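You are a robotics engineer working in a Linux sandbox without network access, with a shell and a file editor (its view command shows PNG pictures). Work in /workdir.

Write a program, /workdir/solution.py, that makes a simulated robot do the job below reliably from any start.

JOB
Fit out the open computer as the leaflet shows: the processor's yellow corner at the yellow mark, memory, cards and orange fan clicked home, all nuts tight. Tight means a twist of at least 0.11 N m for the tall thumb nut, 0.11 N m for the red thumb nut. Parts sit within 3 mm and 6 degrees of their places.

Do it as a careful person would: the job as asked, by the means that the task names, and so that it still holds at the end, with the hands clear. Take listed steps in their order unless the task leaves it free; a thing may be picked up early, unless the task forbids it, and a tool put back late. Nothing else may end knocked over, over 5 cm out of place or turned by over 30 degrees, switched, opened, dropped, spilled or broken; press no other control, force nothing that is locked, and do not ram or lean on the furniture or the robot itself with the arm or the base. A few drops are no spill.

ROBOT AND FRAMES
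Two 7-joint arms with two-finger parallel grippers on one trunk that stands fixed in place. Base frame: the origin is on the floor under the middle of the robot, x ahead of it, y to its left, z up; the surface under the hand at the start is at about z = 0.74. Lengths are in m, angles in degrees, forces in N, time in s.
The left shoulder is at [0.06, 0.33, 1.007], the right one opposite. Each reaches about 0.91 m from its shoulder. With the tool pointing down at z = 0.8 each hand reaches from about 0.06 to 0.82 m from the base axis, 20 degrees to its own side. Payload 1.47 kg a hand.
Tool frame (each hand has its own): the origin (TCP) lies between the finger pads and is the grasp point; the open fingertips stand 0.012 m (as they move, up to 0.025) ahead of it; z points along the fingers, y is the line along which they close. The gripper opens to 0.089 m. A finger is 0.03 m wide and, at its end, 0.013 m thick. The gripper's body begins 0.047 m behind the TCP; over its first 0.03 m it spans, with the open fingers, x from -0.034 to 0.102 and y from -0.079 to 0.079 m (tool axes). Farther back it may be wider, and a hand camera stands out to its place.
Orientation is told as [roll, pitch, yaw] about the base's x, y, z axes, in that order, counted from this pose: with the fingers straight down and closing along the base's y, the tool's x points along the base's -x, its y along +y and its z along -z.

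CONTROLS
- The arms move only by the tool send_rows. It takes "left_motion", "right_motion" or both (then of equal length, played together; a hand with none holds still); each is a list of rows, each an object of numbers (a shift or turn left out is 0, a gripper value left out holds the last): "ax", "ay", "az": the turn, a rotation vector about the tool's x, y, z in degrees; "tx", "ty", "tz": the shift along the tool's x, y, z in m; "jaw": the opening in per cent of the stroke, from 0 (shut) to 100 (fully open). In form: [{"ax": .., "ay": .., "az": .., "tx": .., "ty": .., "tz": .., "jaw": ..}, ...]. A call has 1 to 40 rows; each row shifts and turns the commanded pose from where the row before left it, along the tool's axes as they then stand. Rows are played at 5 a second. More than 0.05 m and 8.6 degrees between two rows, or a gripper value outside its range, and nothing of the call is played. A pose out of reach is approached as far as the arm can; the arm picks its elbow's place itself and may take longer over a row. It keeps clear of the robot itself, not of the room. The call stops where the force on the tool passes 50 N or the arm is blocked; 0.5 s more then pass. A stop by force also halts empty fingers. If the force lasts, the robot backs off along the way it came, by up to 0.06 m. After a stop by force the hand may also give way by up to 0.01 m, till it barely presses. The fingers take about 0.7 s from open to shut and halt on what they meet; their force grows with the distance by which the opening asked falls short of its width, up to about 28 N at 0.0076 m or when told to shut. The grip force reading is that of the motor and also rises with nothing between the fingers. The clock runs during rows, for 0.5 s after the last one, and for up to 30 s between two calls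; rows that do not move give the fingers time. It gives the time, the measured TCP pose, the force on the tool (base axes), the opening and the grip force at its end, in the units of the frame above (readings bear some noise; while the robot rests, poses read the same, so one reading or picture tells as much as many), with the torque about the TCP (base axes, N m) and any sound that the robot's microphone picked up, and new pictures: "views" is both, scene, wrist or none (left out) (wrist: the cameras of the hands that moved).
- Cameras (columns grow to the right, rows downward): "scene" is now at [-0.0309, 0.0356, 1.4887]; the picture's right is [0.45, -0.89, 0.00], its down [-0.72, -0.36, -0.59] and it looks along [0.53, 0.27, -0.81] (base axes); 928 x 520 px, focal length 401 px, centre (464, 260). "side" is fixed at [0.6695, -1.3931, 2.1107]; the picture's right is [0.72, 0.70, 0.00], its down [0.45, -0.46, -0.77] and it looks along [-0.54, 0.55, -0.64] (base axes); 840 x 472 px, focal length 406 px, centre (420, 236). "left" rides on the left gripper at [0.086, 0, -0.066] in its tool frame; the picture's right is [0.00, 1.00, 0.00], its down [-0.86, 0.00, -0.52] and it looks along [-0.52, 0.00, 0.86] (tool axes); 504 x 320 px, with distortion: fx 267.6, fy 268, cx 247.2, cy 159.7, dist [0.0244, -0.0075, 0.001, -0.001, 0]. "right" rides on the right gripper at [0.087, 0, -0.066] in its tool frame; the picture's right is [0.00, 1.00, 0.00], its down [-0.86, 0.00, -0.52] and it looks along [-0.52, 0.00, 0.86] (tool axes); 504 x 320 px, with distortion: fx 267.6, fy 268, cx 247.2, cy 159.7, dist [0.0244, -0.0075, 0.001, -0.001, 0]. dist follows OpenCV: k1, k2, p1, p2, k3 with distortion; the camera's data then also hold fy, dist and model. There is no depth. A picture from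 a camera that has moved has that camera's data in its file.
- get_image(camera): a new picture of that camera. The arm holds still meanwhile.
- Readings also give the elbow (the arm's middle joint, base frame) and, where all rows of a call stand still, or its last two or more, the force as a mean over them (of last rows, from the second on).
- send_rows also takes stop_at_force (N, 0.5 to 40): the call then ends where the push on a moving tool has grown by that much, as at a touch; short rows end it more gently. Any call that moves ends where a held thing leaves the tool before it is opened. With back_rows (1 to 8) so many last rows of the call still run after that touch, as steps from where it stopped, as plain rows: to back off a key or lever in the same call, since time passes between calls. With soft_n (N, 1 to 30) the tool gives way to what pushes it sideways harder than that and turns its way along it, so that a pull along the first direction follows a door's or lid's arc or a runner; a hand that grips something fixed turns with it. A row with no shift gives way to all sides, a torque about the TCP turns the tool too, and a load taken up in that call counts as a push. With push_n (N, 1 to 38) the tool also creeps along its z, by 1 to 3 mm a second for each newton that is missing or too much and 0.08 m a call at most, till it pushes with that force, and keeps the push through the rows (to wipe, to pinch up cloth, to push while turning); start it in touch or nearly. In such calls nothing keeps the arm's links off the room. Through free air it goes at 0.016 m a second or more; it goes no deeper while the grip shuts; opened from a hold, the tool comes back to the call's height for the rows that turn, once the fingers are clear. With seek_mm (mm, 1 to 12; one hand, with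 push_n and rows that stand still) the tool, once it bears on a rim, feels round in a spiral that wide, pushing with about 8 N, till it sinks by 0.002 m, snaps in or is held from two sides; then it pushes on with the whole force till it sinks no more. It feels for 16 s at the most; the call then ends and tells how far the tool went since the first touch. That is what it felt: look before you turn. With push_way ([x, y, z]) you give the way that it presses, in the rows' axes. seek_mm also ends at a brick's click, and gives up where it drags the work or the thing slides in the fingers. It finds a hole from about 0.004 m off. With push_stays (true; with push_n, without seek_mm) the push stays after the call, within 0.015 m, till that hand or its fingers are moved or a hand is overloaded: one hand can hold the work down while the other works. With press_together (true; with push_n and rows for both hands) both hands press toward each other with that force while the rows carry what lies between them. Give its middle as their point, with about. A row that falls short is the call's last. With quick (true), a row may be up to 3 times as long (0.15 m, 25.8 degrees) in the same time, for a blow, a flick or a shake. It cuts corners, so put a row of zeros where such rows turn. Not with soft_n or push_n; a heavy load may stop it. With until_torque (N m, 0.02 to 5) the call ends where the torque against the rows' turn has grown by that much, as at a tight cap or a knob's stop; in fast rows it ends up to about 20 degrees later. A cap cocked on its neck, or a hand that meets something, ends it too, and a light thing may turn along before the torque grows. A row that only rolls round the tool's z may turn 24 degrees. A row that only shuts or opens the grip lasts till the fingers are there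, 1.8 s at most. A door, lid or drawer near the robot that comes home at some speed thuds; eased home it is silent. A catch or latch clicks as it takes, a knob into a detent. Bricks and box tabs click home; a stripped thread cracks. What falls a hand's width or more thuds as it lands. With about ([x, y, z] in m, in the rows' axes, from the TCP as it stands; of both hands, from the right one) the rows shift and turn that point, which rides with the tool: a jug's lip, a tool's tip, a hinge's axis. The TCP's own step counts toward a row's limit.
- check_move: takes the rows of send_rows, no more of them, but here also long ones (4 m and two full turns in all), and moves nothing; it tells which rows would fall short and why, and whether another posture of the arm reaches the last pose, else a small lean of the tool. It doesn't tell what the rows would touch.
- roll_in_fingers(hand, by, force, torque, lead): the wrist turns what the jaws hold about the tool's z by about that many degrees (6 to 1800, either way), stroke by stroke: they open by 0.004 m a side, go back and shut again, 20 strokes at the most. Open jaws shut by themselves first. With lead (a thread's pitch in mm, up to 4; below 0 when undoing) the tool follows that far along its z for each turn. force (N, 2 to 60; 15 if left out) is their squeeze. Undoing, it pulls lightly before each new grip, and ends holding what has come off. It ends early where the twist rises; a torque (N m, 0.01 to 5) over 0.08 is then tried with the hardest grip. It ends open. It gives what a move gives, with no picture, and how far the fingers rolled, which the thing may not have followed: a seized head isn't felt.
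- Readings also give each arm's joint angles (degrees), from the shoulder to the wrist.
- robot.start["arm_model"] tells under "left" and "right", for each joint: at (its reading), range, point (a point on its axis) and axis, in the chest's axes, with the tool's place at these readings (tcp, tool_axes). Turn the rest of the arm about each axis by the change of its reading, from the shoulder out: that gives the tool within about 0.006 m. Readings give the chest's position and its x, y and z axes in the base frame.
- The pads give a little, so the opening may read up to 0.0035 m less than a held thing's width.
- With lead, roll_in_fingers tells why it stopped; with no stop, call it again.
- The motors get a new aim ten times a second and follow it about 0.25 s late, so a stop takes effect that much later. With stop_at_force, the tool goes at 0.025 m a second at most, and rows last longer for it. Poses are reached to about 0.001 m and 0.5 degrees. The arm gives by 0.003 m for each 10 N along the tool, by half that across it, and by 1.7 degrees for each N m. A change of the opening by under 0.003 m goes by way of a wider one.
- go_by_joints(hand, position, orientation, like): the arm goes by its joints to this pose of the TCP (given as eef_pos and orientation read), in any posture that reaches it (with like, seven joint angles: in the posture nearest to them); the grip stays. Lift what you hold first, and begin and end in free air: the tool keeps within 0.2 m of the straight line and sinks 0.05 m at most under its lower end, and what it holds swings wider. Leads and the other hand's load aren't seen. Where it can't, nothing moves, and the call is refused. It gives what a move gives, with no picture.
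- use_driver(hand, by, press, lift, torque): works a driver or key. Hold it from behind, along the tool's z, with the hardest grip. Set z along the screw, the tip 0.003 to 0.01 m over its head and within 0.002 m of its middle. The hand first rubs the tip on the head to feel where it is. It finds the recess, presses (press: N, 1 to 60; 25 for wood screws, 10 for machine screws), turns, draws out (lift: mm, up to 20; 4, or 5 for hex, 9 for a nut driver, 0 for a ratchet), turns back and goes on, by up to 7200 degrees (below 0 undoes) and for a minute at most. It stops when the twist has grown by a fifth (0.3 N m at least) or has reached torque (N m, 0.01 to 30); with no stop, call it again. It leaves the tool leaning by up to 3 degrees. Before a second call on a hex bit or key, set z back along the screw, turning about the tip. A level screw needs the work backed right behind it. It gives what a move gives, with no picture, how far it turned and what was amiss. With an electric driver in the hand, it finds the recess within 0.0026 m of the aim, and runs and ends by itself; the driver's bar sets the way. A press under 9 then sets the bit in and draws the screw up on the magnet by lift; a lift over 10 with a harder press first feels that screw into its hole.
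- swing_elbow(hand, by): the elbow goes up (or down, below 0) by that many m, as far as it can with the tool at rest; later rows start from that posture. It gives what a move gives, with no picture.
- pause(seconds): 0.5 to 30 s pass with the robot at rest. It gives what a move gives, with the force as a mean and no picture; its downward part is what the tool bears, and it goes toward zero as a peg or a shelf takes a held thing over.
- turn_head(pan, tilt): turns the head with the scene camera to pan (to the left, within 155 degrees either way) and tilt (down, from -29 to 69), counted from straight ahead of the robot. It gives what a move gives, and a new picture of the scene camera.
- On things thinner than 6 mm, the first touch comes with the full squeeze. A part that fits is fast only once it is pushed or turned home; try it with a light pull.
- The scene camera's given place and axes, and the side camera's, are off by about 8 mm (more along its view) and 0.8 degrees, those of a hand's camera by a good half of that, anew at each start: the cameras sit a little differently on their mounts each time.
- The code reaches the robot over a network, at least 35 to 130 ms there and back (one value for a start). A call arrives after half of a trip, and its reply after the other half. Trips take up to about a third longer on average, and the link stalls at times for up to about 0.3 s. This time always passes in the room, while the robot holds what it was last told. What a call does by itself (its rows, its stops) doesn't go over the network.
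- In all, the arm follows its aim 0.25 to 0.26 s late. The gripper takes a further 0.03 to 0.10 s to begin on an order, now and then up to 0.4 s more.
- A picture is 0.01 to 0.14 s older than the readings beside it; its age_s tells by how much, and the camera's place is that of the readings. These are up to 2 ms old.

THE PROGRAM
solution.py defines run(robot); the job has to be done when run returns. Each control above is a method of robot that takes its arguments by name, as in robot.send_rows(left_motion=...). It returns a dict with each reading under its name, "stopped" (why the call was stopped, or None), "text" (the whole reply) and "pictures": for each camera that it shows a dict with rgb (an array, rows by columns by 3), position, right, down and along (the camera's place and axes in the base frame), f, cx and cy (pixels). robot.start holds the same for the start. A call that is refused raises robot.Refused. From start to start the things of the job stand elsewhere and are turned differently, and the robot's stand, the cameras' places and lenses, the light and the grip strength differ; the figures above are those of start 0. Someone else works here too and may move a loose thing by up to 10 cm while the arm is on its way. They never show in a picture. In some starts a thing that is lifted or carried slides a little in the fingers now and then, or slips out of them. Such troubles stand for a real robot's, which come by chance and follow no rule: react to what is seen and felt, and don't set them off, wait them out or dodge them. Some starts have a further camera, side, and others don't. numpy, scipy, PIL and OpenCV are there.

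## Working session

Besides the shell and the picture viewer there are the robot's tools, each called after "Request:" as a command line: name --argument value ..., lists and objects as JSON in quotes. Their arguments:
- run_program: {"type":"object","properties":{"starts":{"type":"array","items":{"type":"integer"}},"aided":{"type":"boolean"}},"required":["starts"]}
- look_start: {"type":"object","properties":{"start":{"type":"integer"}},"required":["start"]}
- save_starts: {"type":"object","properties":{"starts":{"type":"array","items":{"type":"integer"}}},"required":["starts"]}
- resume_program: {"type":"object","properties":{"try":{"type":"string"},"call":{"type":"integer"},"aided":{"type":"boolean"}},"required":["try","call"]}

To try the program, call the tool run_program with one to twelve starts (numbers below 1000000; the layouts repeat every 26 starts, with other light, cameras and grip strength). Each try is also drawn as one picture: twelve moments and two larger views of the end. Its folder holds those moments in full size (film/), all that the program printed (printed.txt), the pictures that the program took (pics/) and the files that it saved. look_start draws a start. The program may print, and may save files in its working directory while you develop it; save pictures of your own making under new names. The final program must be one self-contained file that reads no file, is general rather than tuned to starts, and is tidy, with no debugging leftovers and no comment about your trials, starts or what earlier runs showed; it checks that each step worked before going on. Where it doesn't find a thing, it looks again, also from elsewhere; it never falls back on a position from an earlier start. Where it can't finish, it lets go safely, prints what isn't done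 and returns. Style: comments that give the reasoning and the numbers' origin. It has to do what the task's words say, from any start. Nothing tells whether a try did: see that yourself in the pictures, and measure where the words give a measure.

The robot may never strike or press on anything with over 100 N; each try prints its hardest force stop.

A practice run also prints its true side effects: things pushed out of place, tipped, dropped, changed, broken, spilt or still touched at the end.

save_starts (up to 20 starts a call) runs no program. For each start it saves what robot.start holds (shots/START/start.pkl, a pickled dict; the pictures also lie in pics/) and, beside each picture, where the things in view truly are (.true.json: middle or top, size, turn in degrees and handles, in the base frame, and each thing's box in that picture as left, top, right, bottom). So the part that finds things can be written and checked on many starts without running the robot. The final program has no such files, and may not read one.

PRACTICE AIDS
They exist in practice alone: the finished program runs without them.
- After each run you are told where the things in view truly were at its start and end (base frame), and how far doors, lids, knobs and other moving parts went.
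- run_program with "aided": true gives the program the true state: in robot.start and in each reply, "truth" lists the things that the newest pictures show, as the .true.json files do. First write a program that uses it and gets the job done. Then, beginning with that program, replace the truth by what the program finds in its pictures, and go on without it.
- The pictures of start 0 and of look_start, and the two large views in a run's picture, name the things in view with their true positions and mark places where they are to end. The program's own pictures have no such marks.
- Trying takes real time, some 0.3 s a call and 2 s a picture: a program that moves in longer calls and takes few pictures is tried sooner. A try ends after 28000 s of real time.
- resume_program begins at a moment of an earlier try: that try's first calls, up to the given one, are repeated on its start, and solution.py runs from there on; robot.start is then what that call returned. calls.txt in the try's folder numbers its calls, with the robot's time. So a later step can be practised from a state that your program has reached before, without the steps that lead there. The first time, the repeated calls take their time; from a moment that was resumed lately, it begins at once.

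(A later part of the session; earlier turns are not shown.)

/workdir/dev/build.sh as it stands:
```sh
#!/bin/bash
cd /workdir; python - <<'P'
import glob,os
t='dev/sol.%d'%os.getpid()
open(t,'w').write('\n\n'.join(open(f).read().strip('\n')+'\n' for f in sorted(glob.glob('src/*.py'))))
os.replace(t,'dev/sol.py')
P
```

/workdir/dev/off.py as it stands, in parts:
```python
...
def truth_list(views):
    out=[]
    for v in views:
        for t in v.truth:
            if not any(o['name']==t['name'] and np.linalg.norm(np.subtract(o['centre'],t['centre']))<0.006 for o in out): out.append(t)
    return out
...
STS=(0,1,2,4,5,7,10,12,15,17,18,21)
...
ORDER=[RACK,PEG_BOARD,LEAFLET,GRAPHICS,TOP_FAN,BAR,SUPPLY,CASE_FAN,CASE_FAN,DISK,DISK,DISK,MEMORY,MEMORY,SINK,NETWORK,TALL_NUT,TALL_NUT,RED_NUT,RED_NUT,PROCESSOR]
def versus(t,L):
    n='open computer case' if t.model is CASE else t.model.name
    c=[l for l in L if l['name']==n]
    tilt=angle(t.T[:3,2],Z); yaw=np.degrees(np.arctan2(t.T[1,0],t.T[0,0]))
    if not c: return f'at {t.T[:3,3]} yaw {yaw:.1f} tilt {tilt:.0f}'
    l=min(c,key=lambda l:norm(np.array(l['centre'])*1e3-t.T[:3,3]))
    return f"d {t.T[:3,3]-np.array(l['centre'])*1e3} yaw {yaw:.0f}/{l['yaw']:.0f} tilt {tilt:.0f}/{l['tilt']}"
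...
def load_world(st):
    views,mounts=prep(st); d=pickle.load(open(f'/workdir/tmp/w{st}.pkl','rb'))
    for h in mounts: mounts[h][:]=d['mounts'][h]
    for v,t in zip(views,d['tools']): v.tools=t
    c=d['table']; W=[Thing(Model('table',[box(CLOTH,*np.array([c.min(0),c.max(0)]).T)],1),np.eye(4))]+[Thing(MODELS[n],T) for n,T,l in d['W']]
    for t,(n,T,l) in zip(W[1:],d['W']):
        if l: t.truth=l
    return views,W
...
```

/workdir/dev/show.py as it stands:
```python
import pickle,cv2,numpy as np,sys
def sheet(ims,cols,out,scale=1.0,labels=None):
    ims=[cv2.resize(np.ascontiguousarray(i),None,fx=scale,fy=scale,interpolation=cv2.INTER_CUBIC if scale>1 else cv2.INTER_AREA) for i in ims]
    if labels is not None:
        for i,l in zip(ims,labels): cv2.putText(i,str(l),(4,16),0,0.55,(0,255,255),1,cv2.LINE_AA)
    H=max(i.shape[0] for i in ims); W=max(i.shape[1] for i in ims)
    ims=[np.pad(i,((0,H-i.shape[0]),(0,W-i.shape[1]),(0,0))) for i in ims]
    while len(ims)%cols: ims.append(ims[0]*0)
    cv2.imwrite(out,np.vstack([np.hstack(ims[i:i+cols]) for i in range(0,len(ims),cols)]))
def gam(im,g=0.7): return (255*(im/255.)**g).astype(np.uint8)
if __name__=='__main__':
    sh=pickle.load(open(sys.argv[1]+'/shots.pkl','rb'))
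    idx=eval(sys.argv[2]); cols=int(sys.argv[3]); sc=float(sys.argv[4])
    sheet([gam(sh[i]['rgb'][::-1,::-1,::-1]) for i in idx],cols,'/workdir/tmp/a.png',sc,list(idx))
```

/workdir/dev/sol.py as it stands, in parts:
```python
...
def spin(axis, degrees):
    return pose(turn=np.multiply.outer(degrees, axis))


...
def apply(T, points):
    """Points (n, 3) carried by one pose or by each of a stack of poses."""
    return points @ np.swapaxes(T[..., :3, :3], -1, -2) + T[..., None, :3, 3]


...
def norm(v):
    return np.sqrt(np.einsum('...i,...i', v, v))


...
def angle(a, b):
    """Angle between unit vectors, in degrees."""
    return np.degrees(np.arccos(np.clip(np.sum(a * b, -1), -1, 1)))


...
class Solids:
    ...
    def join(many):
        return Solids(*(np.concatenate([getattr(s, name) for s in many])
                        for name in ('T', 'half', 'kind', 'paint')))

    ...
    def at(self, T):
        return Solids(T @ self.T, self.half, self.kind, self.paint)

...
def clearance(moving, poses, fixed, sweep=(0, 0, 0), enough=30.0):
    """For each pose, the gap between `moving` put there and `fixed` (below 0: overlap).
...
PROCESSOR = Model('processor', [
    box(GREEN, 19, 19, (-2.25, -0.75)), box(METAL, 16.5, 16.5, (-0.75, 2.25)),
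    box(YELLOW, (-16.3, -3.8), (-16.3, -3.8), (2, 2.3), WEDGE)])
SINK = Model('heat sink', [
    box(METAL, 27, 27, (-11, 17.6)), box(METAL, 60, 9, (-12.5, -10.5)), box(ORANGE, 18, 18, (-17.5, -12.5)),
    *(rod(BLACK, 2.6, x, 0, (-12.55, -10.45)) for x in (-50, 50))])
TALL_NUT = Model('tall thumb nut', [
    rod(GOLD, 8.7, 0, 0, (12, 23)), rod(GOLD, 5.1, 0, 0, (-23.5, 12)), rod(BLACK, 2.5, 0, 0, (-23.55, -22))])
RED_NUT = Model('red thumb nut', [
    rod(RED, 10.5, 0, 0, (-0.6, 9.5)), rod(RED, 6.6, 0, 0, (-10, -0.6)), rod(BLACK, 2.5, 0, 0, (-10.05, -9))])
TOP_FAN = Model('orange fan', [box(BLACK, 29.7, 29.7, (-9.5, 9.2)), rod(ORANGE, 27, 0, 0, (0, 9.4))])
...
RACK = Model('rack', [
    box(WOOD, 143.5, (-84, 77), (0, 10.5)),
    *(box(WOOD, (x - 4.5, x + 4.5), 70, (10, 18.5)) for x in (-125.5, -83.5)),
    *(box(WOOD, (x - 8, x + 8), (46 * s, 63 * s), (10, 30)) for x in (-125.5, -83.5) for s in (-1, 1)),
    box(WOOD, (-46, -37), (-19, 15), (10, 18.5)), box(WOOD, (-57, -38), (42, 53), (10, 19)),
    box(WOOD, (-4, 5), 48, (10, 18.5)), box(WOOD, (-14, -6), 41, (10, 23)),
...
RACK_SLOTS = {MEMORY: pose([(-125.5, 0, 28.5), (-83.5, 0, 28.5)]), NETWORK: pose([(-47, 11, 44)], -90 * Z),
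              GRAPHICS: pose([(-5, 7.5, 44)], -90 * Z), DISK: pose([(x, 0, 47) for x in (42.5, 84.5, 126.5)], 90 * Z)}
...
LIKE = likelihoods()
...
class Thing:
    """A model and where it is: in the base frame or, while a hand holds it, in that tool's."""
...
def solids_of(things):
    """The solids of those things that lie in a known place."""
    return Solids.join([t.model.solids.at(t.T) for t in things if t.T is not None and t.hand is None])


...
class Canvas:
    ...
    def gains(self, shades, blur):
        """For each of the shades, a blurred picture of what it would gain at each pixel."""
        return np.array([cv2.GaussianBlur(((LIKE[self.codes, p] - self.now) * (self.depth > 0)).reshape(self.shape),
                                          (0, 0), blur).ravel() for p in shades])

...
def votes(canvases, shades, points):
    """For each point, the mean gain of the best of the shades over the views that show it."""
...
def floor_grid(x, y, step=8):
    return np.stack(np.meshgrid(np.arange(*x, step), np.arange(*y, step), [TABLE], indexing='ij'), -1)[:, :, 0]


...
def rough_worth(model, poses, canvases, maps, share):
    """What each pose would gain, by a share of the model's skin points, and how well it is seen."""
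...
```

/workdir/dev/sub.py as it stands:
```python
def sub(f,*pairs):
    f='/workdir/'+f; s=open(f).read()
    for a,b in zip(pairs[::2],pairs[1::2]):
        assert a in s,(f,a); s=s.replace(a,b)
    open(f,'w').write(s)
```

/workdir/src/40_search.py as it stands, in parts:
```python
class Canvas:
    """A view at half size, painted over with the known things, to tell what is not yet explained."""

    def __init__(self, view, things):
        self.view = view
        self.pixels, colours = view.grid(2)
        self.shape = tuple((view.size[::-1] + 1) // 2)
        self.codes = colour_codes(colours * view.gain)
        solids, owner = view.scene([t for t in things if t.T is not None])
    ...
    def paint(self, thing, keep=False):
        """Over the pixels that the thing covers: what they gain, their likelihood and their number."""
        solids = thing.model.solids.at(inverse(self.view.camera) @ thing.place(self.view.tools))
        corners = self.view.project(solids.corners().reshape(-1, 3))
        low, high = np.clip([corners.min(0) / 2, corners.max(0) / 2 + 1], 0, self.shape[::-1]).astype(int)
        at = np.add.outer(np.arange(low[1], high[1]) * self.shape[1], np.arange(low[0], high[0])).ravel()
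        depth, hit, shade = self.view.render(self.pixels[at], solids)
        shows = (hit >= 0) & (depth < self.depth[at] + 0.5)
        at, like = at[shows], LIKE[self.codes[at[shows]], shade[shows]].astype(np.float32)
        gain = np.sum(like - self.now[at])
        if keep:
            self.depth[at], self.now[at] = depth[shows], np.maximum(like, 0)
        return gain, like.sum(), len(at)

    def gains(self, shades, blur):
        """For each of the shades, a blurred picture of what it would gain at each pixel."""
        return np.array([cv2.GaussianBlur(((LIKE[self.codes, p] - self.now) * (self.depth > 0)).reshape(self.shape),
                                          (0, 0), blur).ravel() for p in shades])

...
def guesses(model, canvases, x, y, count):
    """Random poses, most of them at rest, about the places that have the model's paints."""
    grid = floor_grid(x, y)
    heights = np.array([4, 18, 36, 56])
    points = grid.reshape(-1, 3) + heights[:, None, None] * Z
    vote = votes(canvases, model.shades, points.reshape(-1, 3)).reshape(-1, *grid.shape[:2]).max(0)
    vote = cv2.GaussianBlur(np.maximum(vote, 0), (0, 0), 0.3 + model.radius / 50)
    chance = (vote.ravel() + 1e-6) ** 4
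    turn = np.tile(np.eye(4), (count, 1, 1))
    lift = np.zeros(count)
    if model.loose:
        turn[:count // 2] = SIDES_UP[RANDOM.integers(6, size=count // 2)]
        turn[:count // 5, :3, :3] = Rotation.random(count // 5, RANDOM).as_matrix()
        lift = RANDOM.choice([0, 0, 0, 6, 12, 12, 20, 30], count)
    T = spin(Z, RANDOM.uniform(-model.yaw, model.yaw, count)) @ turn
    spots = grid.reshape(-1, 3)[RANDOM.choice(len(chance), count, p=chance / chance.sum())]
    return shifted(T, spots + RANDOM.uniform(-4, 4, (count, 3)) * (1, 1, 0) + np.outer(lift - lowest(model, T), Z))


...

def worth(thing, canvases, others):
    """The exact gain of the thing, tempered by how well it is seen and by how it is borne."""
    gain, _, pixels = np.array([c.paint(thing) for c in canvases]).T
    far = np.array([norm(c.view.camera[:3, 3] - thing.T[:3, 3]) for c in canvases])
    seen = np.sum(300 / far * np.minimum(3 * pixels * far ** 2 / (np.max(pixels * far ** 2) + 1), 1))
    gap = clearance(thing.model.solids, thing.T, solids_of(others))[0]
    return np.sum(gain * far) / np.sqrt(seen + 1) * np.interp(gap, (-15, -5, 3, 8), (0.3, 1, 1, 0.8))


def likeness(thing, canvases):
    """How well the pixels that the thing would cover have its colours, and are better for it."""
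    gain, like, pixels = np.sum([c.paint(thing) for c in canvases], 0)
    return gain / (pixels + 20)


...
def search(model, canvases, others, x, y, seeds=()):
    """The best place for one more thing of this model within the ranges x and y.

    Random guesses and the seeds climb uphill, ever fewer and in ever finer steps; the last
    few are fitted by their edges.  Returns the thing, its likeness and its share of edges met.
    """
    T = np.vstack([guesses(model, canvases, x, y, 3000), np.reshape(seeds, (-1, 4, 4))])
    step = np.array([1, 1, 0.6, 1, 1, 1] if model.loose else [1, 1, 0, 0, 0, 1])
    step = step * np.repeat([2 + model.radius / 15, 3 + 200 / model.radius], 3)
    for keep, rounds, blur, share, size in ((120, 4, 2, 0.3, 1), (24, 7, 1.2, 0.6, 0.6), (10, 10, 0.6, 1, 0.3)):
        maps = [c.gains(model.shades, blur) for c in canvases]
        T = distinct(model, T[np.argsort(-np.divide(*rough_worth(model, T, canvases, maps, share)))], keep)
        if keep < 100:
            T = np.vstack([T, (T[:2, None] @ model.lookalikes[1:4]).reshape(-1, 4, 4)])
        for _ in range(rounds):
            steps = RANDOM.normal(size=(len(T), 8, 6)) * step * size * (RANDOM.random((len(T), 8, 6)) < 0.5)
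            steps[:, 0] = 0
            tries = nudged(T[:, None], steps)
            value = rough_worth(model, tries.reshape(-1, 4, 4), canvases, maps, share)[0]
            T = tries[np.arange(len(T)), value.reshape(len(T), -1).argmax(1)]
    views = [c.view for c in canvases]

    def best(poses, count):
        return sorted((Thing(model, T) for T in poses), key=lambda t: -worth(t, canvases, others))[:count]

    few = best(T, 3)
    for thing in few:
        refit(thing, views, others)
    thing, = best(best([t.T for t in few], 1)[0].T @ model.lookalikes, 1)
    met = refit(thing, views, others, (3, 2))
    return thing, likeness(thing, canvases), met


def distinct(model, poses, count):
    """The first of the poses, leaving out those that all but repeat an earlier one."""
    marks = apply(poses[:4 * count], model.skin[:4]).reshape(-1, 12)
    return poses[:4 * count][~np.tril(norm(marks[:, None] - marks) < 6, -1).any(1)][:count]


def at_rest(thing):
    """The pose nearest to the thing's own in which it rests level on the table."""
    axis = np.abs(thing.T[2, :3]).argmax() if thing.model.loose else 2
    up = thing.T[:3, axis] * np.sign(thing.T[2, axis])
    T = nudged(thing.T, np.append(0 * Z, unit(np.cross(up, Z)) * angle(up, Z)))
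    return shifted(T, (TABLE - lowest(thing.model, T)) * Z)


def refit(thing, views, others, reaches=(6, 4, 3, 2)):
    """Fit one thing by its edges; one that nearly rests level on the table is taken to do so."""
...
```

```bash
cd /workdir && python - <<'P'
import sys; sys.path.insert(0,'dev')
from sub import sub
sub('src/40_search.py',"gain = np.sum(like - self.now[at])","gain = np.sum(np.maximum(like - self.now[at], -WORST))",
"((LIKE[self.codes, p] - self.now) * (self.depth > 0))","(np.maximum(LIKE[self.codes, p] - self.now, -WORST) * (self.depth > 0))",
"class Canvas:","WORST = 1.5\nclass Canvas:")
P
cat > tmp/s.py <<'P'
import sys; sys.path.insert(0,'/workdir/dev')
from off import *
for a in sys.argv[2:]: exec(a,vars(sol))
def wrong(t,L,ref):
    c=[r for r in ref if r.model is t.model]
    return min(norm(apply(t.T,t.model.skin)[:,None]-apply(r.T,t.model.skin)).min(1).mean() for r in c)
tot=0
for st in STS[int(sys.argv[1])::2]:
    t0=time.process_time(); views,ref=load_world(st); L=truth_list(views); W=ref[:2]; c=W[0].model.corners; x,y=np.array([c.min(0),c.max(0)]).T[:2]
    C=[Canvas(v,W) for v in views if v.hand=='left' and v.tag!='case']; todo=list(ORDER); out=[]
    for rnd in range(3):
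        for model in list(todo):
            seeds=[(r.T@spin(Z,[0,180]))[:,None]@RACK_SLOTS[model] for r in W if r.model is RACK and model in RACK_SLOTS]
            t,g,m=search(model,C,W,x,y,seeds); gap=clearance(model.solids,t.T,solids_of(W))[0]; e=wrong(t,L,ref)
            ok=not model.loose or g>0.45 and m>0.28 and -12<gap<8
            if ok:
                W.append(t); todo.remove(model)
                for c in C: c.paint(t,True)
            if not ok or e>3 or t.model in(RED_NUT,TALL_NUT,PROCESSOR,TOP_FAN,SINK) and t.T[2,2]<0.7: out.append(f"    {rnd} {'ok' if ok else '--'} {model.name} {g:.1f} {m:.2f} gap {gap:.0f} e {e:.0f} {versus(t,L) if e<12 else ''}")
    print(st,round(time.process_time()-t0),'missing',[m.name for m in todo]); print('\n'.join(out),flush=True)
P
(python tmp/s.py 0 > tmp/o0 2>&1 &); python tmp/s.py 1 > tmp/o1 2>&1; sleep 15; cat tmp/o0 tmp/o1
```

```text
0 35 missing ['processor']
    0 ok peg board 2.7 0.86 gap -0 e 5 at [665.59  79.6  740.  ] yaw -89.9 tilt 0
    0 ok power supply 1.5 0.79 gap -0 e 6 d [ 0.98 -1.1  -0.  ] yaw -89/91 tilt 0/0
    0 ok case fan 1.6 0.83 gap -0 e 3 d [-0.41 -1.31 -0.4 ] yaw 178/-3 tilt 0/0
    0 ok case fan 1.1 0.76 gap 0 e 3 d [-0.38 -1.2  -0.4 ] yaw -123/56 tilt 0/0
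    0 ok disk drive 1.4 0.91 gap -12 e 4 d [ 0.38  0.2  -0.42] yaw 90/-90 tilt 0/0
    0 ok memory stick 2.4 0.88 gap -10 e 3 d [0.18 0.85 0.57] yaw 180/0 tilt 2/0
    0 ok heat sink 1.1 0.80 gap 0 e 4 d [ 0.13 -0.88  0.5 ] yaw 178/-2 tilt 0/0
    0 ok network card 2.5 0.80 gap -1 e 13 
    0 -- processor 0.0 0.00 gap -6 e 493 
    1 -- processor 0.7 0.00 gap -2 e 559 
    2 -- processor 0.6 0.10 gap -3 e 556 
2 43 missing ['disk drive', 'disk drive', 'disk drive', 'processor']
    0 ok orange fan 1.0 0.51 gap -3 e 3 d [ 0.11 -0.47 -0.31] yaw 133/-137 tilt 3/0
    0 ok case fan 1.5 0.67 gap 0 e 4 d [-0.61 -0.05 -0.5 ] yaw -156/24 tilt 90/0
    0 ok case fan 1.4 0.78 gap 0 e 4 d [-0.13 -0.56 -0.5 ] yaw -6/-6 tilt 90/0
    0 -- disk drive 1.3 0.79 gap -13 e 1 d [0.57 1.33 0.7 ] yaw -85/-85 tilt 1/0
    0 -- disk drive 1.3 0.79 gap -13 e 4 d [0.56 1.32 0.65] yaw 95/-85 tilt 1/0
    0 -- disk drive 1.3 0.79 gap -13 e 1 d [0.56 1.31 0.64] yaw -85/-85 tilt 1/0
    0 ok memory stick 2.4 0.85 gap -10 e 3 d [0.09 0.81 0.58] yaw -175/5 tilt 0/0
    0 ok memory stick 2.4 0.88 gap -10 e 3 d [ 0.5   0.26 -0.04] yaw -175/5 tilt 1/0
    0 ok heat sink 1.6 0.81 gap -0 e 4 d [-0.16 -1.15  0.5 ] yaw 176/-4 tilt 0/0
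    0 -- processor 0.0 0.00 gap -5 e 620 
    1 -- disk drive 1.3 0.79 gap -13 e 1 d [0.57 1.32 0.68] yaw -85/-85 tilt 1/0
    1 -- disk drive 1.3 0.78 gap -13 e 4 d [0.55 1.32 0.62] yaw 95/-85 tilt 1/0
    1 -- disk drive 1.3 0.79 gap -13 e 4 d [0.57 1.34 0.69] yaw 95/-85 tilt 1/0
    1 -- processor 0.0 0.00 gap -10 e 615 
    2 -- disk drive 1.3 0.79 gap -13 e 1 d [0.56 1.31 0.65] yaw -85/-85 tilt 1/0
    2 -- disk drive 1.3 0.78 gap -13 e 4 d [0.56 1.32 0.63] yaw 95/-85 tilt 1/0
    2 -- disk drive 1.3 0.79 gap -13 e 1 d [0.56 1.32 0.66] yaw -85/-85 tilt 1/0
    2 -- processor 0.0 0.00 gap -5 e 607 
5 43 missing ['disk drive', 'disk drive', 'heat sink', 'processor']
    0 ok peg board 2.4 0.83 gap -0 e 5 at [615.14  29.29 740.  ] yaw -89.9 tilt 0
    0 ok leaflet 1.5 0.29 gap 0 e 9 at [644.62 402.05 740.  ] yaw -0.1 tilt 0
    0 -- orange fan 1.1 0.18 gap -1 e 79 
    0 ok power supply 1.2 0.72 gap 0 e 6 d [-0.24 -0.03  0.  ] yaw 180/-1 tilt 0/0
    0 ok case fan 1.2 0.81 gap 0 e 4 d [-0.8  -1.06 -0.5 ] yaw -7/-8 tilt 90/0
    0 ok case fan 0.8 0.37 gap -5 e 105 
    0 -- disk drive 1.4 0.91 gap -13 e 1 d [ 0.21  0.42 -0.29] yaw -89/-89 tilt 1/0
    0 -- disk drive 1.4 0.91 gap -13 e 1 d [ 0.21  0.42 -0.29] yaw -89/-89 tilt 1/0
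    0 -- heat sink 0.0 0.00 gap -31 e 277 
    0 ok red thumb nut 2.2 0.45 gap 1 e 2 at [675.14  61.83 753.17] yaw 16.6 tilt 101
    0 -- processor 1.1 0.18 gap 4 e 509 
    1 ok orange fan 0.9 0.57 gap 0 e 3 d [ 0.49 -1.06  0.5 ] yaw -60/120 tilt 0/0
    1 -- disk drive 1.4 0.91 gap -13 e 1 d [ 0.21  0.42 -0.29] yaw -89/-89 tilt 1/0
    1 -- disk drive 1.4 0.91 gap -13 e 1 d [ 0.21  0.43 -0.29] yaw -89/-89 tilt 1/0
    1 -- heat sink 0.4 0.84 gap -28 e 1 d [-0.64 -0.13  0.5 ] yaw 0/0 tilt 0/0
    1 -- processor 1.1 0.05 gap 3 e 509 
    2 -- disk drive 1.4 0.91 gap -13 e 1 d [ 0.21  0.42 -0.29] yaw -89/-89 tilt 1/0
    2 -- disk drive 1.4 0.91 gap -13 e 4 d [ 0.21  0.42 -0.29] yaw 91/-89 tilt 1/0
    2 -- heat sink 0.0 0.00 gap -29 e 177 
    2 -- processor 1.1 0.05 gap 3 e 509 
10 38 missing ['disk drive', 'disk drive', 'processor']
    0 ok peg board 2.3 0.86 gap 0 e 5 at [615.38  29.43 740.  ] yaw -90.0 tilt 0
    0 ok leaflet 1.5 0.19 gap 0 e 10 at [644.58 375.49 740.  ] yaw -0.1 tilt 0
    0 ok orange fan 1.7 0.77 gap -0 e 3 d [ 0.56 -0.78  0.5 ] yaw 171/-99 tilt 0/0
    0 ok case fan 2.0 0.70 gap 0 e 4 d [-0.68 -0.77 -0.4 ] yaw 68/-113 tilt 180/0
    0 ok case fan 1.4 0.81 gap 0 e 3 d [ 0.07 -0.8  -0.4 ] yaw -40/139 tilt 0/0
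    0 -- disk drive 1.1 0.81 gap -13 e 4 d [ 0.63  0.33 -0.18] yaw 89/-91 tilt 0/0
    0 -- disk drive 1.1 0.80 gap -13 e 4 d [ 0.64  0.44 -0.16] yaw 89/-91 tilt 0/0
    0 ok memory stick 2.2 0.96 gap -11 e 3 d [-0.11 -0.13 -0.42] yaw 179/-1 tilt 2/0
    0 ok heat sink 0.9 0.71 gap -0 e 4 d [ 1.57 -0.64  0.5 ] yaw -178/2 tilt 0/0
    0 ok red thumb nut 1.8 0.61 gap -1 e 2 d [ 65.81 -98.11  12.7 ] yaw 9/143 tilt 95/0
    0 -- processor -0.4 0.19 gap -10 e 500 
    1 -- disk drive 1.1 0.81 gap -13 e 0 d [ 0.64  0.51 -0.14] yaw -91/-91 tilt 1/0
    1 -- disk drive 1.1 0.81 gap -13 e 4 d [ 0.63  0.37 -0.17] yaw 89/-91 tilt 0/0
    1 -- processor 1.3 0.17 gap -5 e 555 
    2 -- disk drive 1.1 0.81 gap -13 e 0 d [ 0.64  0.4  -0.17] yaw -91/-91 tilt 0/0
    2 -- disk drive 1.1 0.81 gap -13 e 0 d [ 0.64  0.41 -0.17] yaw -91/-91 tilt 0/0
    2 -- processor 1.4 0.19 gap -8 e 552 
15 35 missing ['case fan', 'processor']
    0 ok rack 1.2 0.24 gap -0 e 4 at [511.48 547.27 740.  ] yaw 1.0 tilt 0
    0 ok leaflet 1.4 0.12 gap -0 e 5 at [697.8  350.61 740.  ] yaw -0.9 tilt 0
    0 ok orange fan 1.6 0.53 gap -0 e 68 
    0 ok power supply 0.7 0.74 gap 0 e 6 d [ 0.6 -1.1  0. ] yaw 116/-64 tilt 0/0
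    0 -- case fan 0.3 0.36 gap -3 e 87 
    0 ok disk drive 1.4 0.77 gap -11 e 4 d [1.02 0.25 0.04] yaw 91/-89 tilt 1/0
    0 ok disk drive 1.3 0.82 gap -11 e 4 d [ 0.88  0.63 -0.01] yaw 91/-89 tilt 0/0
    0 ok memory stick 2.4 0.86 gap -10 e 3 d [ 0.56 -0.23 -0.11] yaw -179/1 tilt 1/0
    0 ok red thumb nut 2.2 0.52 gap -3 e 2 d [ 1.54 -0.72  2.15] yaw 21/40 tilt 105/0
    0 ok red thumb nut 2.0 0.53 gap -2 e 2 d [ 0.65 -1.9   2.12] yaw -2/-90 tilt 101/0
    0 -- processor 1.6 0.64 gap 17 e 1 d [-0.13 -1.17  0.02] yaw 46/46 tilt 4/0
    1 -- case fan 0.0 0.12 gap -19 e 122 
    1 -- processor 1.6 0.68 gap 17 e 1 d [-0.06 -1.2  -0.16] yaw 46/46 tilt 4/0
    2 -- case fan 1.1 0.64 gap -38 e 93 
    2 -- processor 1.6 0.64 gap 17 e 1 d [-0.09 -1.23 -0.47] yaw 46/46 tilt 3/0
18 51 missing ['disk drive', 'disk drive', 'disk drive', 'network card', 'processor']
    0 ok rack 0.8 0.11 gap 0 e 6 at [518.45 568.96 740.  ] yaw -6.3 tilt 0
    0 ok peg board 2.4 0.90 gap -0 e 5 at [665.93  29.31 740.  ] yaw -90.0 tilt 0
    0 ok graphics card 2.4 0.96 gap -7 e 8 d [ 0.34 -0.05  1.98] yaw 176/176 tilt 91/91
    0 ok power supply 1.0 0.70 gap -0 e 6 d [ 0.78 -1.11 -0.  ] yaw 101/-79 tilt 0/0
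    0 ok case fan 1.4 0.65 gap -0 e 4 d [-1.14 -1.44 -0.4 ] yaw 17/-163 tilt 180/0
    0 -- disk drive 1.0 0.77 gap -13 e 4 d [ 1.28 -0.59  0.49] yaw 86/-94 tilt 2/0
    0 -- disk drive 1.0 0.77 gap -13 e 4 d [ 1.28 -0.59  0.49] yaw 86/-94 tilt 2/0
    0 -- disk drive 1.0 0.77 gap -13 e 1 d [ 1.28 -0.59  0.49] yaw -94/-94 tilt 2/0
    0 ok memory stick 2.4 0.81 gap -9 e 3 d [-0.39  0.33  0.21] yaw 176/-4 tilt 1/0
    0 ok heat sink 1.3 0.86 gap 0 e 4 d [ 0.67 -1.01  0.5 ] yaw -163/17 tilt 0/0
    0 -- network card 1.5 0.18 gap -12 e 6 d [  21.68 -405.28    7.6 ] yaw -179/115 tilt 157/11
    0 ok red thumb nut 2.0 0.52 gap -3 e 2 d [ 1.45 -1.3   2.51] yaw 23/45 tilt 100/0
    0 ok red thumb nut 2.1 0.47 gap 1 e 2 d [ 1.48 -1.22  2.79] yaw -102/38 tilt 100/0
    0 -- processor 2.4 0.13 gap -1 e 261 
    1 -- disk drive 1.0 0.77 gap -13 e 1 d [ 1.28 -0.59  0.49] yaw -94/-94 tilt 2/0
    1 -- disk drive 1.0 0.77 gap -13 e 4 d [ 1.28 -0.59  0.49] yaw 86/-94 tilt 2/0
    1 -- disk drive 1.0 0.77 gap -13 e 4 d [ 1.28 -0.59  0.49] yaw 86/-94 tilt 2/0
    1 -- network card 1.4 0.15 gap -11 e 6 d [  23.57 -407.5     7.98] yaw -176/115 tilt 159/11
    1 -- processor 2.4 0.28 gap -2 e 263 
    2 -- disk drive 1.0 0.76 gap -13 e 4 d [ 1.28 -0.58  0.5 ] yaw 86/-94 tilt 2/0
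    2 -- disk drive 1.0 0.77 gap -13 e 4 d [ 1.28 -0.58  0.5 ] yaw 86/-94 tilt 2/0
    2 -- disk drive 1.0 0.77 gap -13 e 1 d [ 1.27 -0.59  0.49] yaw -94/-94 tilt 2/0
    2 -- network card 1.5 0.23 gap -11 e 6 d [  17.51 -405.06    7.31] yaw -177/115 tilt 156/11
    2 -- processor 2.4 0.28 gap -3 e 261 
1 46 missing ['disk drive', 'disk drive', 'disk drive']
    0 ok leaflet 1.5 0.34 gap 0 e 9 at [727.81 440.21 740.  ] yaw 1.0 tilt 0
    0 ok power supply 1.0 0.43 gap 0 e 6 d [ 2.02 -1.11  0.  ] yaw -81/98 tilt 0/0
    0 ok case fan 0.9 0.51 gap 1 e 5 d [ 4.85 -2.26  1.72] yaw -76/-74 tilt 178/0
    0 ok case fan 1.0 0.39 gap 0 e 4 d [ 0.09 -3.3  -0.4 ] yaw -73/-72 tilt 180/0
    0 -- disk drive 1.0 0.44 gap -13 e 5 d [ 2.22  3.14 -1.33] yaw 89/-91 tilt 1/0
    0 -- disk drive 1.0 0.44 gap -13 e 5 d [ 2.23  3.09 -1.37] yaw 89/-91 tilt 1/0
    0 -- disk drive 1.0 0.44 gap -13 e 3 d [ 2.21  3.14 -1.32] yaw -91/-91 tilt 1/0
    0 ok memory stick 2.0 0.55 gap -10 e 4 d [ 0.55 -3.08  0.03] yaw -1/-1 tilt 1/0
    0 ok memory stick 2.0 0.63 gap -9 e 3 d [-0.13 -3.65 -0.07] yaw 180/-1 tilt 3/0
    0 ok heat sink 1.3 0.52 gap 0 e 4 d [-0.48 -1.52  0.5 ] yaw -167/12 tilt 0/0
    0 ok network card 2.2 0.59 gap -1 e 7 at [529.76 524.97 760.85] yaw 6.7 tilt 98
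    0 ok red thumb nut 1.7 0.40 gap 2 e 3 at [734.72  90.01 765.82] yaw -102.0 tilt 100
    0 -- processor 1.4 0.07 gap -3 e 400 
    1 -- disk drive 1.1 0.48 gap -14 e 3 d [ 1.94  3.22 -1.01] yaw -91/-91 tilt 1/0
    1 -- disk drive 1.0 0.46 gap -13 e 3 d [ 2.08  3.18 -1.18] yaw -91/-91 tilt 1/0
    1 -- disk drive 1.0 0.43 gap -13 e 3 d [ 2.24  3.12 -1.36] yaw -91/-91 tilt 1/0
    1 -- processor 1.4 0.10 gap 1 e 404 
    2 -- disk drive 1.0 0.43 gap -13 e 3 d [ 2.23  3.13 -1.34] yaw -91/-91 tilt 1/0
    2 -- disk drive 1.0 0.43 gap -13 e 5 d [ 2.26  3.09 -1.4 ] yaw 89/-91 tilt 1/0
    2 -- disk drive 1.0 0.43 gap -13 e 3 d [ 2.27  3.09 -1.41] yaw -91/-91 tilt 1/0
4 40 missing ['disk drive', 'disk drive', 'disk drive', 'processor']
    0 ok peg board 2.6 0.92 gap 0 e 5 at [665.68 -20.58 740.  ] yaw -89.9 tilt 0
    0 ok leaflet 1.4 0.16 gap 0 e 3 at [692.79 334.43 740.  ] yaw 0.7 tilt 0
    0 ok case fan 1.5 0.75 gap -0 e 4 d [-0.07 -1.88 -0.5 ] yaw 99/-81 tilt 90/0
    0 ok case fan 1.3 0.84 gap -0 e 4 d [-0.57 -2.63 -0.5 ] yaw -91/-93 tilt 90/0
    0 -- disk drive 1.3 0.78 gap -13 e 1 d [ 0.38  0.42 -0.13] yaw -95/-95 tilt 0/0
    0 -- disk drive 1.3 0.78 gap -13 e 4 d [ 0.38  0.42 -0.13] yaw 85/-95 tilt 0/0
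    0 -- disk drive 1.3 0.78 gap -13 e 4 d [ 0.38  0.42 -0.13] yaw 85/-95 tilt 0/0
    0 ok heat sink 1.4 0.82 gap 0 e 4 d [ 0.79 -0.7   0.5 ] yaw 171/-9 tilt 0/0
    0 ok red thumb nut 2.1 0.53 gap -1 e 2 d [ 1.68 -1.11  2.76] yaw 66/-143 tilt 103/0
    0 ok red thumb nut 1.8 0.73 gap -5 e 2 d [ -44.15 -147.43   -1.13] yaw -121/-143 tilt 82/0
    0 -- processor 0.0 0.00 gap -7 e 665 
    1 -- disk drive 1.3 0.78 gap -13 e 4 d [ 0.38  0.41 -0.12] yaw 85/-95 tilt 0/0
    1 -- disk drive 1.3 0.78 gap -13 e 4 d [ 0.38  0.42 -0.12] yaw 85/-95 tilt 0/0
    1 -- disk drive 1.3 0.78 gap -13 e 4 d [ 0.38  0.41 -0.12] yaw 85/-95 tilt 0/0
    1 -- processor 0.0 0.00 gap -6 e 652 
    2 -- disk drive 1.3 0.78 gap -13 e 1 d [ 0.38  0.42 -0.13] yaw -95/-95 tilt 0/0
    2 -- disk drive 1.3 0.78 gap -13 e 4 d [ 0.38  0.41 -0.12] yaw 85/-95 tilt 0/0
    2 -- disk drive 1.3 0.79 gap -13 e 1 d [ 0.38  0.42 -0.13] yaw -95/-95 tilt 0/0
    2 -- processor 0.0 0.00 gap -5 e 650 
7 36 missing ['processor']
    0 ok peg board 2.8 0.89 gap -0 e 5 at [715.73 -20.19 740.  ] yaw -89.9 tilt 0
    0 ok leaflet 1.4 0.12 gap 0 e 4 at [734.97 348.66 740.  ] yaw -0.2 tilt 0
    0 ok orange fan 1.7 0.71 gap -3 e 4 d [ 0.81 -1.28 -0.7 ] yaw -166/-75 tilt 3/0
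    0 ok power supply 0.8 0.78 gap -0 e 6 d [ 0.53 -1.11 -0.  ] yaw -109/70 tilt 0/0
    0 ok case fan 1.5 0.62 gap 0 e 3 d [-0.37 -0.36 -0.4 ] yaw -136/44 tilt 0/0
    0 ok case fan 1.2 0.74 gap -0 e 3 d [ 0.33 -0.91 -0.4 ] yaw -94/-96 tilt 180/0
    0 ok disk drive 1.2 0.67 gap -10 e 4 d [ 2.84 -0.78 -1.24] yaw 92/-88 tilt 1/0
    0 ok disk drive 1.2 0.65 gap -12 e 4 d [ 1.63  1.64 -0.44] yaw 91/-88 tilt 1/0
    0 ok disk drive 1.1 0.77 gap -12 e 3 d [-0.05  1.26  2.48] yaw -88/-88 tilt 1/0
    0 ok heat sink 1.4 0.77 gap -0 e 4 d [ 0.31 -0.74  0.5 ] yaw 174/-6 tilt 0/0
    0 -- processor 0.0 0.00 gap -8 e 487 
    1 -- processor 0.0 0.00 gap -9 e 471 
    2 -- processor 0.0 0.00 gap -4 e 531 
12 32 missing ['processor']
    0 ok rack 0.6 0.17 gap -0 e 10 at [591.03 591.82 740.  ] yaw -4.2 tilt 0
    0 ok peg board 2.7 0.79 gap 0 e 5 at [715.76  29.66 740.  ] yaw -89.9 tilt 0
    0 ok leaflet 1.5 0.17 gap 0 e 6 at [748.25 385.07 740.  ] yaw -1.6 tilt 0
    0 ok orange fan 1.7 0.67 gap -0 e 3 d [ 0.24 -0.54  0.5 ] yaw 47/-134 tilt 0/0
    0 ok disk drive 1.3 0.63 gap -1 e 4 d [ 1.61  1.33 -1.12] yaw 85/-94 tilt 1/0
    0 ok disk drive 1.0 0.66 gap -2 e 4 d [ 2.73  0.71 -2.22] yaw 86/-94 tilt 2/0
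    0 ok memory stick 2.5 0.71 gap -0 e 3 d [ 0.43  0.35 -0.91] yaw 176/-4 tilt 4/0
    0 ok red thumb nut 2.0 0.50 gap -1 e 2 d [0.57 0.04 3.66] yaw -120/-47 tilt 94/0
    0 -- processor 0.0 0.00 gap -7 e 518 
    1 -- processor 0.0 0.00 gap -7 e 503 
    2 -- processor 0.7 0.00 gap -11 e 716 
17 38 missing ['case fan', 'case fan']
    0 ok rack 1.4 0.21 gap -0 e 7 at [635.74 584.2  740.  ] yaw 1.3 tilt 0
    0 ok peg board 2.4 0.74 gap -0 e 5 at [765.35  31.83 740.  ] yaw -89.3 tilt 0
    0 -- case fan 1.0 0.17 gap 2 e 15 
    0 -- case fan 1.0 0.20 gap 22 e 18 
    0 ok disk drive 1.0 0.55 gap -5 e 4 d [ 0.65  1.92 -0.18] yaw 91/-89 tilt 1/0
    0 ok disk drive 0.9 0.61 gap -6 e 5 d [0.49 2.14 1.06] yaw 91/-89 tilt 1/0
    0 ok disk drive 0.9 0.69 gap -7 e 4 d [0.86 2.89 0.66] yaw 90/-89 tilt 2/0
    0 ok memory stick 2.2 0.76 gap -2 e 3 d [0.23 0.31 0.98] yaw -179/1 tilt 2/0
    0 -- memory stick 0.4 0.00 gap -18 e 109 
    0 ok red thumb nut 1.8 0.51 gap -1 e 2 at [753.19  98.93 762.9 ] yaw -102.7 tilt 100
    1 -- case fan 0.9 0.24 gap 24 e 17 
    1 -- case fan 0.9 0.17 gap 5 e 15 
    1 ok memory stick 2.1 0.57 gap -2 e 3 d [-0.12  0.33  1.55] yaw -179/1 tilt 1/0
    2 -- case fan 0.9 0.22 gap 23 e 18 
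    2 -- case fan 0.9 0.22 gap 27 e 15 
21 42 missing ['disk drive']
    0 ok rack 0.6 0.20 gap -0 e 4 at [524.54 548.65 740.  ] yaw 0.9 tilt 0
    0 ok leaflet 1.4 0.20 gap 0 e 3 at [684.99 338.58 740.  ] yaw -0.0 tilt 0
    0 ok orange fan 1.7 0.62 gap 0 e 3 d [ 0.94 -0.34  0.5 ] yaw 1/92 tilt 0/0
    0 ok power supply 0.6 0.76 gap 0 e 6 d [ 0.59 -1.57  0.  ] yaw 79/-101 tilt 0/0
    0 ok disk drive 1.2 0.70 gap -12 e 4 d [ 0.48  1.27 -0.03] yaw 91/-89 tilt 1/0
    0 ok disk drive 1.3 0.80 gap -12 e 4 d [ 0.31  1.09 -0.12] yaw 91/-89 tilt 1/0
    0 -- disk drive 1.2 0.84 gap -12 e 0 d [ 0.03  0.88 -0.03] yaw -89/-89 tilt 0/0
    0 ok red thumb nut 2.0 0.56 gap -4 e 3 d [ 5.86 -0.37 -3.11] yaw -33/88 tilt 77/90
    0 -- processor 0.4 0.00 gap -5 e 341 
    1 -- disk drive 1.2 0.83 gap -12 e 0 d [ 0.04  1.01 -0.04] yaw -89/-89 tilt 0/0
    1 -- processor 0.8 0.06 gap -7 e 346 
    2 -- disk drive 1.2 0.83 gap -12 e 0 d [ 0.05  1.16 -0.05] yaw -89/-89 tilt 0/0
    2 ok processor 0.7 0.48 gap 0 e 344 
```

```bash
cd /workdir && python - <<'P'
import sys; sys.path.insert(0,'dev')
from sub import sub
sub('src/40_search.py',
"    vote = cv2.GaussianBlur(np.maximum(vote, 0), (0, 0), 0.3 + model.radius / 50)\n    chance = (vote.ravel() + 1e-6) ** 4",
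"    vote = cv2.GaussianBlur(np.clip(vote, 0, 0.8), (0, 0), 0.3 + model.radius / 40)\n    chance = (vote.ravel() + 1e-6) ** 4",
"gain = np.sum(np.maximum(like - self.now[at], -WORST))","gain = np.sum(np.maximum(like - self.now[at], -3))",
"-WORST) * (self.depth","-1.5) * (self.depth","WORST = 1.5\n","",
"    gap = clearance(thing.model.solids, thing.T, solids_of(others))[0]\n    return np.sum(gain * far) / np.sqrt(seen + 1) * np.interp(gap, (-15, -5, 3, 8), (0.3, 1, 1, 0.8))",
"    return max(np.sum(gain * far), 1) / np.sqrt(seen + 1) * np.interp(gap_of(thing, others), (-15, -5, 3, 8), (0.3, 1, 1, 0.7))",
"def worth(thing","""def gap_of(thing, others):
    \"\"\"How far the thing floats above all others or, below 0, is sunk in one; the rack has slots for that.\"\"\"
    gaps = [(clearance(thing.model.solids, thing.T, t.model.solids.at(t.T))[0], t.model is RACK)
            for t in others if t is not thing and t.T is not None and t.hand is None]
    return min(max(gap, 0) if slotted else gap for gap, slotted in gaps)


def worth(thing""",
"""    few = best(T, 3)
    for thing in few:
        refit(thing, views, others)
    thing, = best(best([t.T for t in few], 1)[0].T @ model.lookalikes, 1)
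    met = refit(thing, views, others, (3, 2))
    return thing, likeness(thing, canvases), met
""","""    def fitted(few):
        met = [refit(thing, views, others) for thing in few]
        return max(zip(few, met), key=lambda pair: worth(pair[0], canvases, others) * (pair[1] + 0.1))

    thing, met = fitted(best(T, 3))
    if met > 0.15:
        thing, met = fitted(best(thing.T @ model.lookalikes, 2) + [Thing(model, at_rest(thing, upright=True))])
    return thing, likeness(thing, canvases), met
""",
"""    marks = apply(poses[:4 * count], model.skin[:4]).reshape(-1, 12)
    return poses[:4 * count][~np.tril(norm(marks[:, None] - marks) < 6, -1).any(1)][:count]""",
"""    poses = poses[:5 * count]
    marks = apply(poses, model.skin[:4]).reshape(-1, 12)
    poses = poses[~np.tril(norm(marks[:, None] - marks) < 6, -1).any(1)]
    crowd = np.tril(norm(poses[:, None, :3, 3] - poses[:, :3, 3]) < model.radius, -1).sum(1)
    return poses[np.argsort(crowd > count // 4, kind='stable')[:count]]""",
"""def at_rest(thing):
    \"\"\"The pose nearest to the thing's own in which it rests level on the table.\"\"\"
    axis = np.abs(thing.T[2, :3]).argmax() if thing.model.loose else 2
    up = thing.T[:3, axis] * np.sign(thing.T[2, axis])""",
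"""def at_rest(thing, upright=False):
    \"\"\"The pose nearest to the thing's own in which it rests level on the table.\"\"\"
    axis = np.abs(thing.T[2, :3]).argmax()
    up = thing.T[:3, 2] if upright else thing.T[:3, axis] * np.sign(thing.T[2, axis])""")
P
cat > tmp/s.py <<'P'
import sys; sys.path.insert(0,'/workdir/dev')
from off import *
for a in sys.argv[2:]: exec(a,vars(sol))
def wrong(t,L,ref):
    c=[r for r in ref if r.model is t.model]
    return min(norm(apply(t.T,t.model.skin)[:,None]-apply(r.T,t.model.skin)).min(1).mean() for r in c)
tot=0
for st in STS[int(sys.argv[1])::2]:
    t0=time.process_time(); views,ref=load_world(st); L=truth_list(views); W=ref[:2]; c=W[0].model.corners; x,y=np.array([c.min(0),c.max(0)]).T[:2]
    C=[Canvas(v,W) for v in views if v.hand=='left' and v.tag!='case']; todo=list(ORDER); out=[]
    for rnd,thr in enumerate((0.55,0.42,0.3)):
        for model in list(todo):
            seeds=[(r.T@spin(Z,[0,180]))[:,None]@RACK_SLOTS[model] for r in W if r.model is RACK and model in RACK_SLOTS]
            t,g,m=search(model,C,W,x,y,seeds); gap=gap_of(t,W); e=wrong(t,L,ref)
            ok=not model.loose or g>0.3 and m>thr and -10<gap<(8 if rnd<2 else 25)
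            if ok:
                W.append(t); todo.remove(model)
                for c in C: c.paint(t,True)
            if ok and e>7 or not ok and rnd==2 or ok and t.model in(RED_NUT,TALL_NUT,PROCESSOR,TOP_FAN,SINK) and t.T[2,2]<0.7: out.append(f"[{rnd}{'+' if ok else '-'} {model.name[:8]} {g:.1f} {m:.2f} g{gap:.0f} e{e:.0f} t{angle(t.T[:3,2],Z):.0f}]")
    print(st,round(time.process_time()-t0),' '.join(out),flush=True)
P
(python tmp/s.py 0 > tmp/o0 2>&1 &); python tmp/s.py 1 > tmp/o1 2>&1; sleep 15; cat tmp/o0 tmp/o1
```

```text
0 50 [0+ rack 0.4 0.21 g-0 e10 t0] [0+ network  2.4 0.80 g-1 e13 t91] [2- processo 0.6 0.08 g-1 e555 t128]
2 55 
5 61 [0+ rack 0.5 0.20 g0 e9 t0] [0+ leaflet 1.4 0.16 g0 e12 t0] [2- processo 1.0 0.11 g1 e508 t111]
10 64 [0+ rack -0.3 0.16 g-0 e10 t0] [0+ leaflet 1.4 0.19 g0 e10 t0] [0+ disk dri 0.8 0.79 g-2 e194 t13] [2- processo -0.2 0.17 g-8 e551 t124]
15 55 [0+ orange f 1.5 0.57 g0 e119 t90] [2- case fan 0.6 0.32 g-44 e91 t8]
18 66 [0+ graphics 2.4 0.96 g0 e8 t91] [2+ network  1.3 0.57 g2 e390 t11] [2+ processo 2.2 0.31 g-3 e271 t122]
1 89 [2- processo 1.1 0.10 g-3 e402 t119]
4 59 [0+ rack 0.8 0.23 g0 e9 t0] [0+ red thum 1.7 0.72 g-6 e2 t85] [2- processo 0.0 0.00 g-4 e437 t180]
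7 66 [0+ rack 0.3 0.21 g0 e7 t0] [2- processo 0.0 0.00 g-4 e537 t0]
12 54 [0+ rack 0.0 0.16 g-0 e10 t0] [2- processo 0.6 0.26 g-14 e548 t87]
17 65 [0+ rack 1.1 0.30 g-0 e10 t0] [2- case fan 0.6 0.23 g24 e18 t93] [2- case fan 0.5 0.24 g21 e16 t80] [2- processo 0.4 0.15 g-1 e476 t108]
21 64 [2- processo 0.5 0.13 g-10 e343 t131]
```

```bash
cd /workdir && cat > tmp/t5.py <<'P'
import sys; sys.path.insert(0,'/workdir/dev')
from off import *
ims=[]
for st in (0,7,12,21):
    views,ref=load_world(st); L=truth_list(views); c=ref[0].model.corners; x,y=np.array([c.min(0),c.max(0)]).T[:2]
    model=PROCESSOR; W=[t for t in ref if t.model is not model]; t=[t for t in ref if t.model is model][0]
    C=[Canvas(v,W) for v in views if v.hand=='left' and v.tag!='case']
    grid=floor_grid(x,y); pts=grid.reshape(-1,3)+np.array([4,18,36,56])[:,None,None]*Z
    vote=votes(C,model.shades,pts.reshape(-1,3)).reshape(-1,*grid.shape[:2]).max(0)
    im=cv2.resize(cv2.applyColorMap(np.clip(vote*150,0,255).astype(np.uint8),cv2.COLORMAP_INFERNO),None,fx=4,fy=4,interpolation=0)
    cv2.circle(im,(int((t.T[1,3]-y[0])/2),int((t.T[0,3]-x[0])/2)),14,(0,255,0)); ims.append(cv2.resize(im,(470,300)))
    maps=[c.gains(model.shades,2) for c in C]
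    print(st,versus(t,L),likeness(t,C),rough_worth(model,t.T[None],C,maps,0.3),worth(t,C,W))
    for k in range(2):
        s,g,m=search(model,C,W,x,y); print('   ',g,m,s.T[:3,3]-t.T[:3,3],rough_worth(model,s.T[None],C,maps,0.3),worth(s,C,W))
sheet(ims,4,'tmp/a.png',1)
P
python tmp/t5.py
```

```text
0 d [ 0.42 -0.69  1.24] yaw 142/142 tilt 42/39 0.9999358329486745 (array([-12.21]), array([2.38])) 127087.0870292549
    0.42343341784253835 0.676923076923077 [-117.35  776.12    7.2 ] (array([5.14]), array([2.2])) 57571.33189561164
    0.3327910892547123 0.6376811594202898 [-118.01  776.56    3.96] (array([5.88]), array([2.2])) 49977.393800729835
7 d [ 2.06 -0.62  0.25] yaw 139/139 tilt 0/0 0.9397554337853927 (array([-11.02]), array([1.69])) 108063.96010261138
    0.0 0.0 [-286.68  473.37   -0.  ] (array([0.]), array([1.])) 1.0
    0.0 0.0 [-294.1   459.79   -0.  ] (array([0.]), array([1.])) 1.0
12 d [ 1.77 -3.12  0.25] yaw 180/180 tilt 0/0 0.6948060016242825 (array([-17.32]), array([1.89])) 95876.42162741756
    -0.04244182337468593 0.21951219512195122 [-166.4   536.16   29.26] (array([-2.88]), array([1.73])) 0.5719306282747277
    0.6360024060958471 0.43333333333333335 [-167.78  546.39   18.9 ] (array([0.4]), array([1.62])) 7773.943493333667
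21 d [ 52.36 385.03  43.76] yaw 89/136 tilt 140/0 -2.18573832149878 (array([-55.67]), array([2.])) 0.5000555209358136
    0.24608231801835317 0.14285714285714285 [-327.61  168.43  -19.  ] (array([4.2]), array([1.58])) 21487.578179494496
    0.721768403173092 0.2361111111111111 [-316.77  176.59   16.62] (array([8.31]), array([1.72])) 43236.555030786636
```

View /workdir/tmp/a.png

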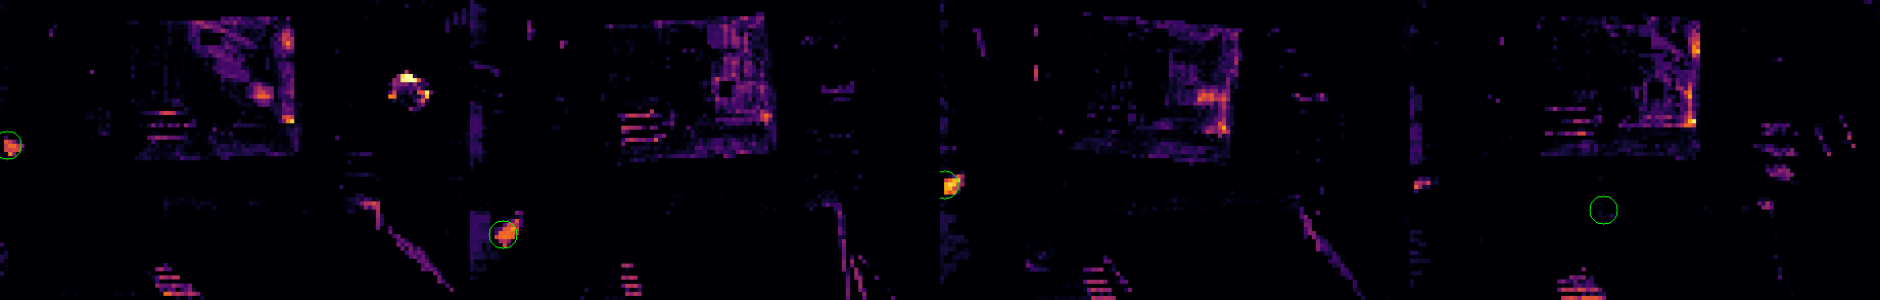

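```bash
cd /workdir && python - <<'P'
import sys; sys.path.insert(0,'dev')
from sub import sub
sub('src/40_search.py',
"""        return np.array([cv2.GaussianBlur((np.maximum(LIKE[self.codes, p] - self.now, -1.5) * (self.depth > 0)).reshape(self.shape),
                                          (0, 0), blur).ravel() for p in shades])""",
"""        gains = np.maximum(LIKE[self.codes[:, None], shades].T - self.now, -0.8 / blur) * (self.depth > 0)
        return np.array([cv2.GaussianBlur(g.reshape(self.shape), (0, 0), blur).ravel() for g in gains])""",
"((120, 4, 2, 0.3, 1), (24, 7, 1.2, 0.6, 0.6), (10, 10, 0.6, 1, 0.3))","((120, 4, 1.7, 0.3, 1), (24, 7, 1.1, 0.6, 0.6), (10, 10, 0.6, 1, 0.3))")
sub('tmp/s.py',"x,y=np.array([c.min(0),c.max(0)]).T[:2]","x,y=np.array([c.min(0)-30,c.max(0)+30]).T[:2]")
P
(python tmp/s.py 0 > tmp/o0 2>&1 &); python tmp/s.py 1 > tmp/o1 2>&1; sleep 15; cat tmp/o0 tmp/o1
```

```text
0 58 [0+ rack 0.4 0.23 g-0 e10 t0] [0+ network  2.4 0.80 g-1 e13 t91]
2 64 [0+ leaflet 1.2 0.24 g-0 e14 t0]
5 56 [0+ leaflet 1.4 0.21 g0 e11 t0]
10 53 [0+ rack -0.2 0.15 g0 e8 t0] [0+ leaflet 1.4 0.20 g0 e10 t0] [2- processo 1.2 0.08 g-0 e571 t123]
15 45 [0+ rack 0.8 0.24 g-0 e10 t0]
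18 49 [0+ graphics 2.4 0.96 g0 e8 t91] [0+ network  1.3 0.58 g2 e390 t11] [2- processo 2.3 0.08 g-5 e261 t119]
1 86 [0+ leaflet 1.5 0.21 g-0 e7 t0]
4 51 [0+ rack 0.8 0.26 g-0 e10 t0] [0+ red thum 1.8 0.79 g-7 e2 t58]
7 62 [0+ leaflet 1.2 0.14 g0 e14 t0]
12 42 
17 53 [0+ rack 1.1 0.25 g0 e10 t0] [0+ leaflet 1.3 0.22 g0 e9 t0] [2- case fan 0.6 0.19 g21 e17 t93] [2- case fan 0.5 0.20 g-2 e17 t105]
21 48 [0+ red thum 2.0 0.62 g-6 e3 t77] [2- processo 0.6 0.05 g-7 e347 t139]
```

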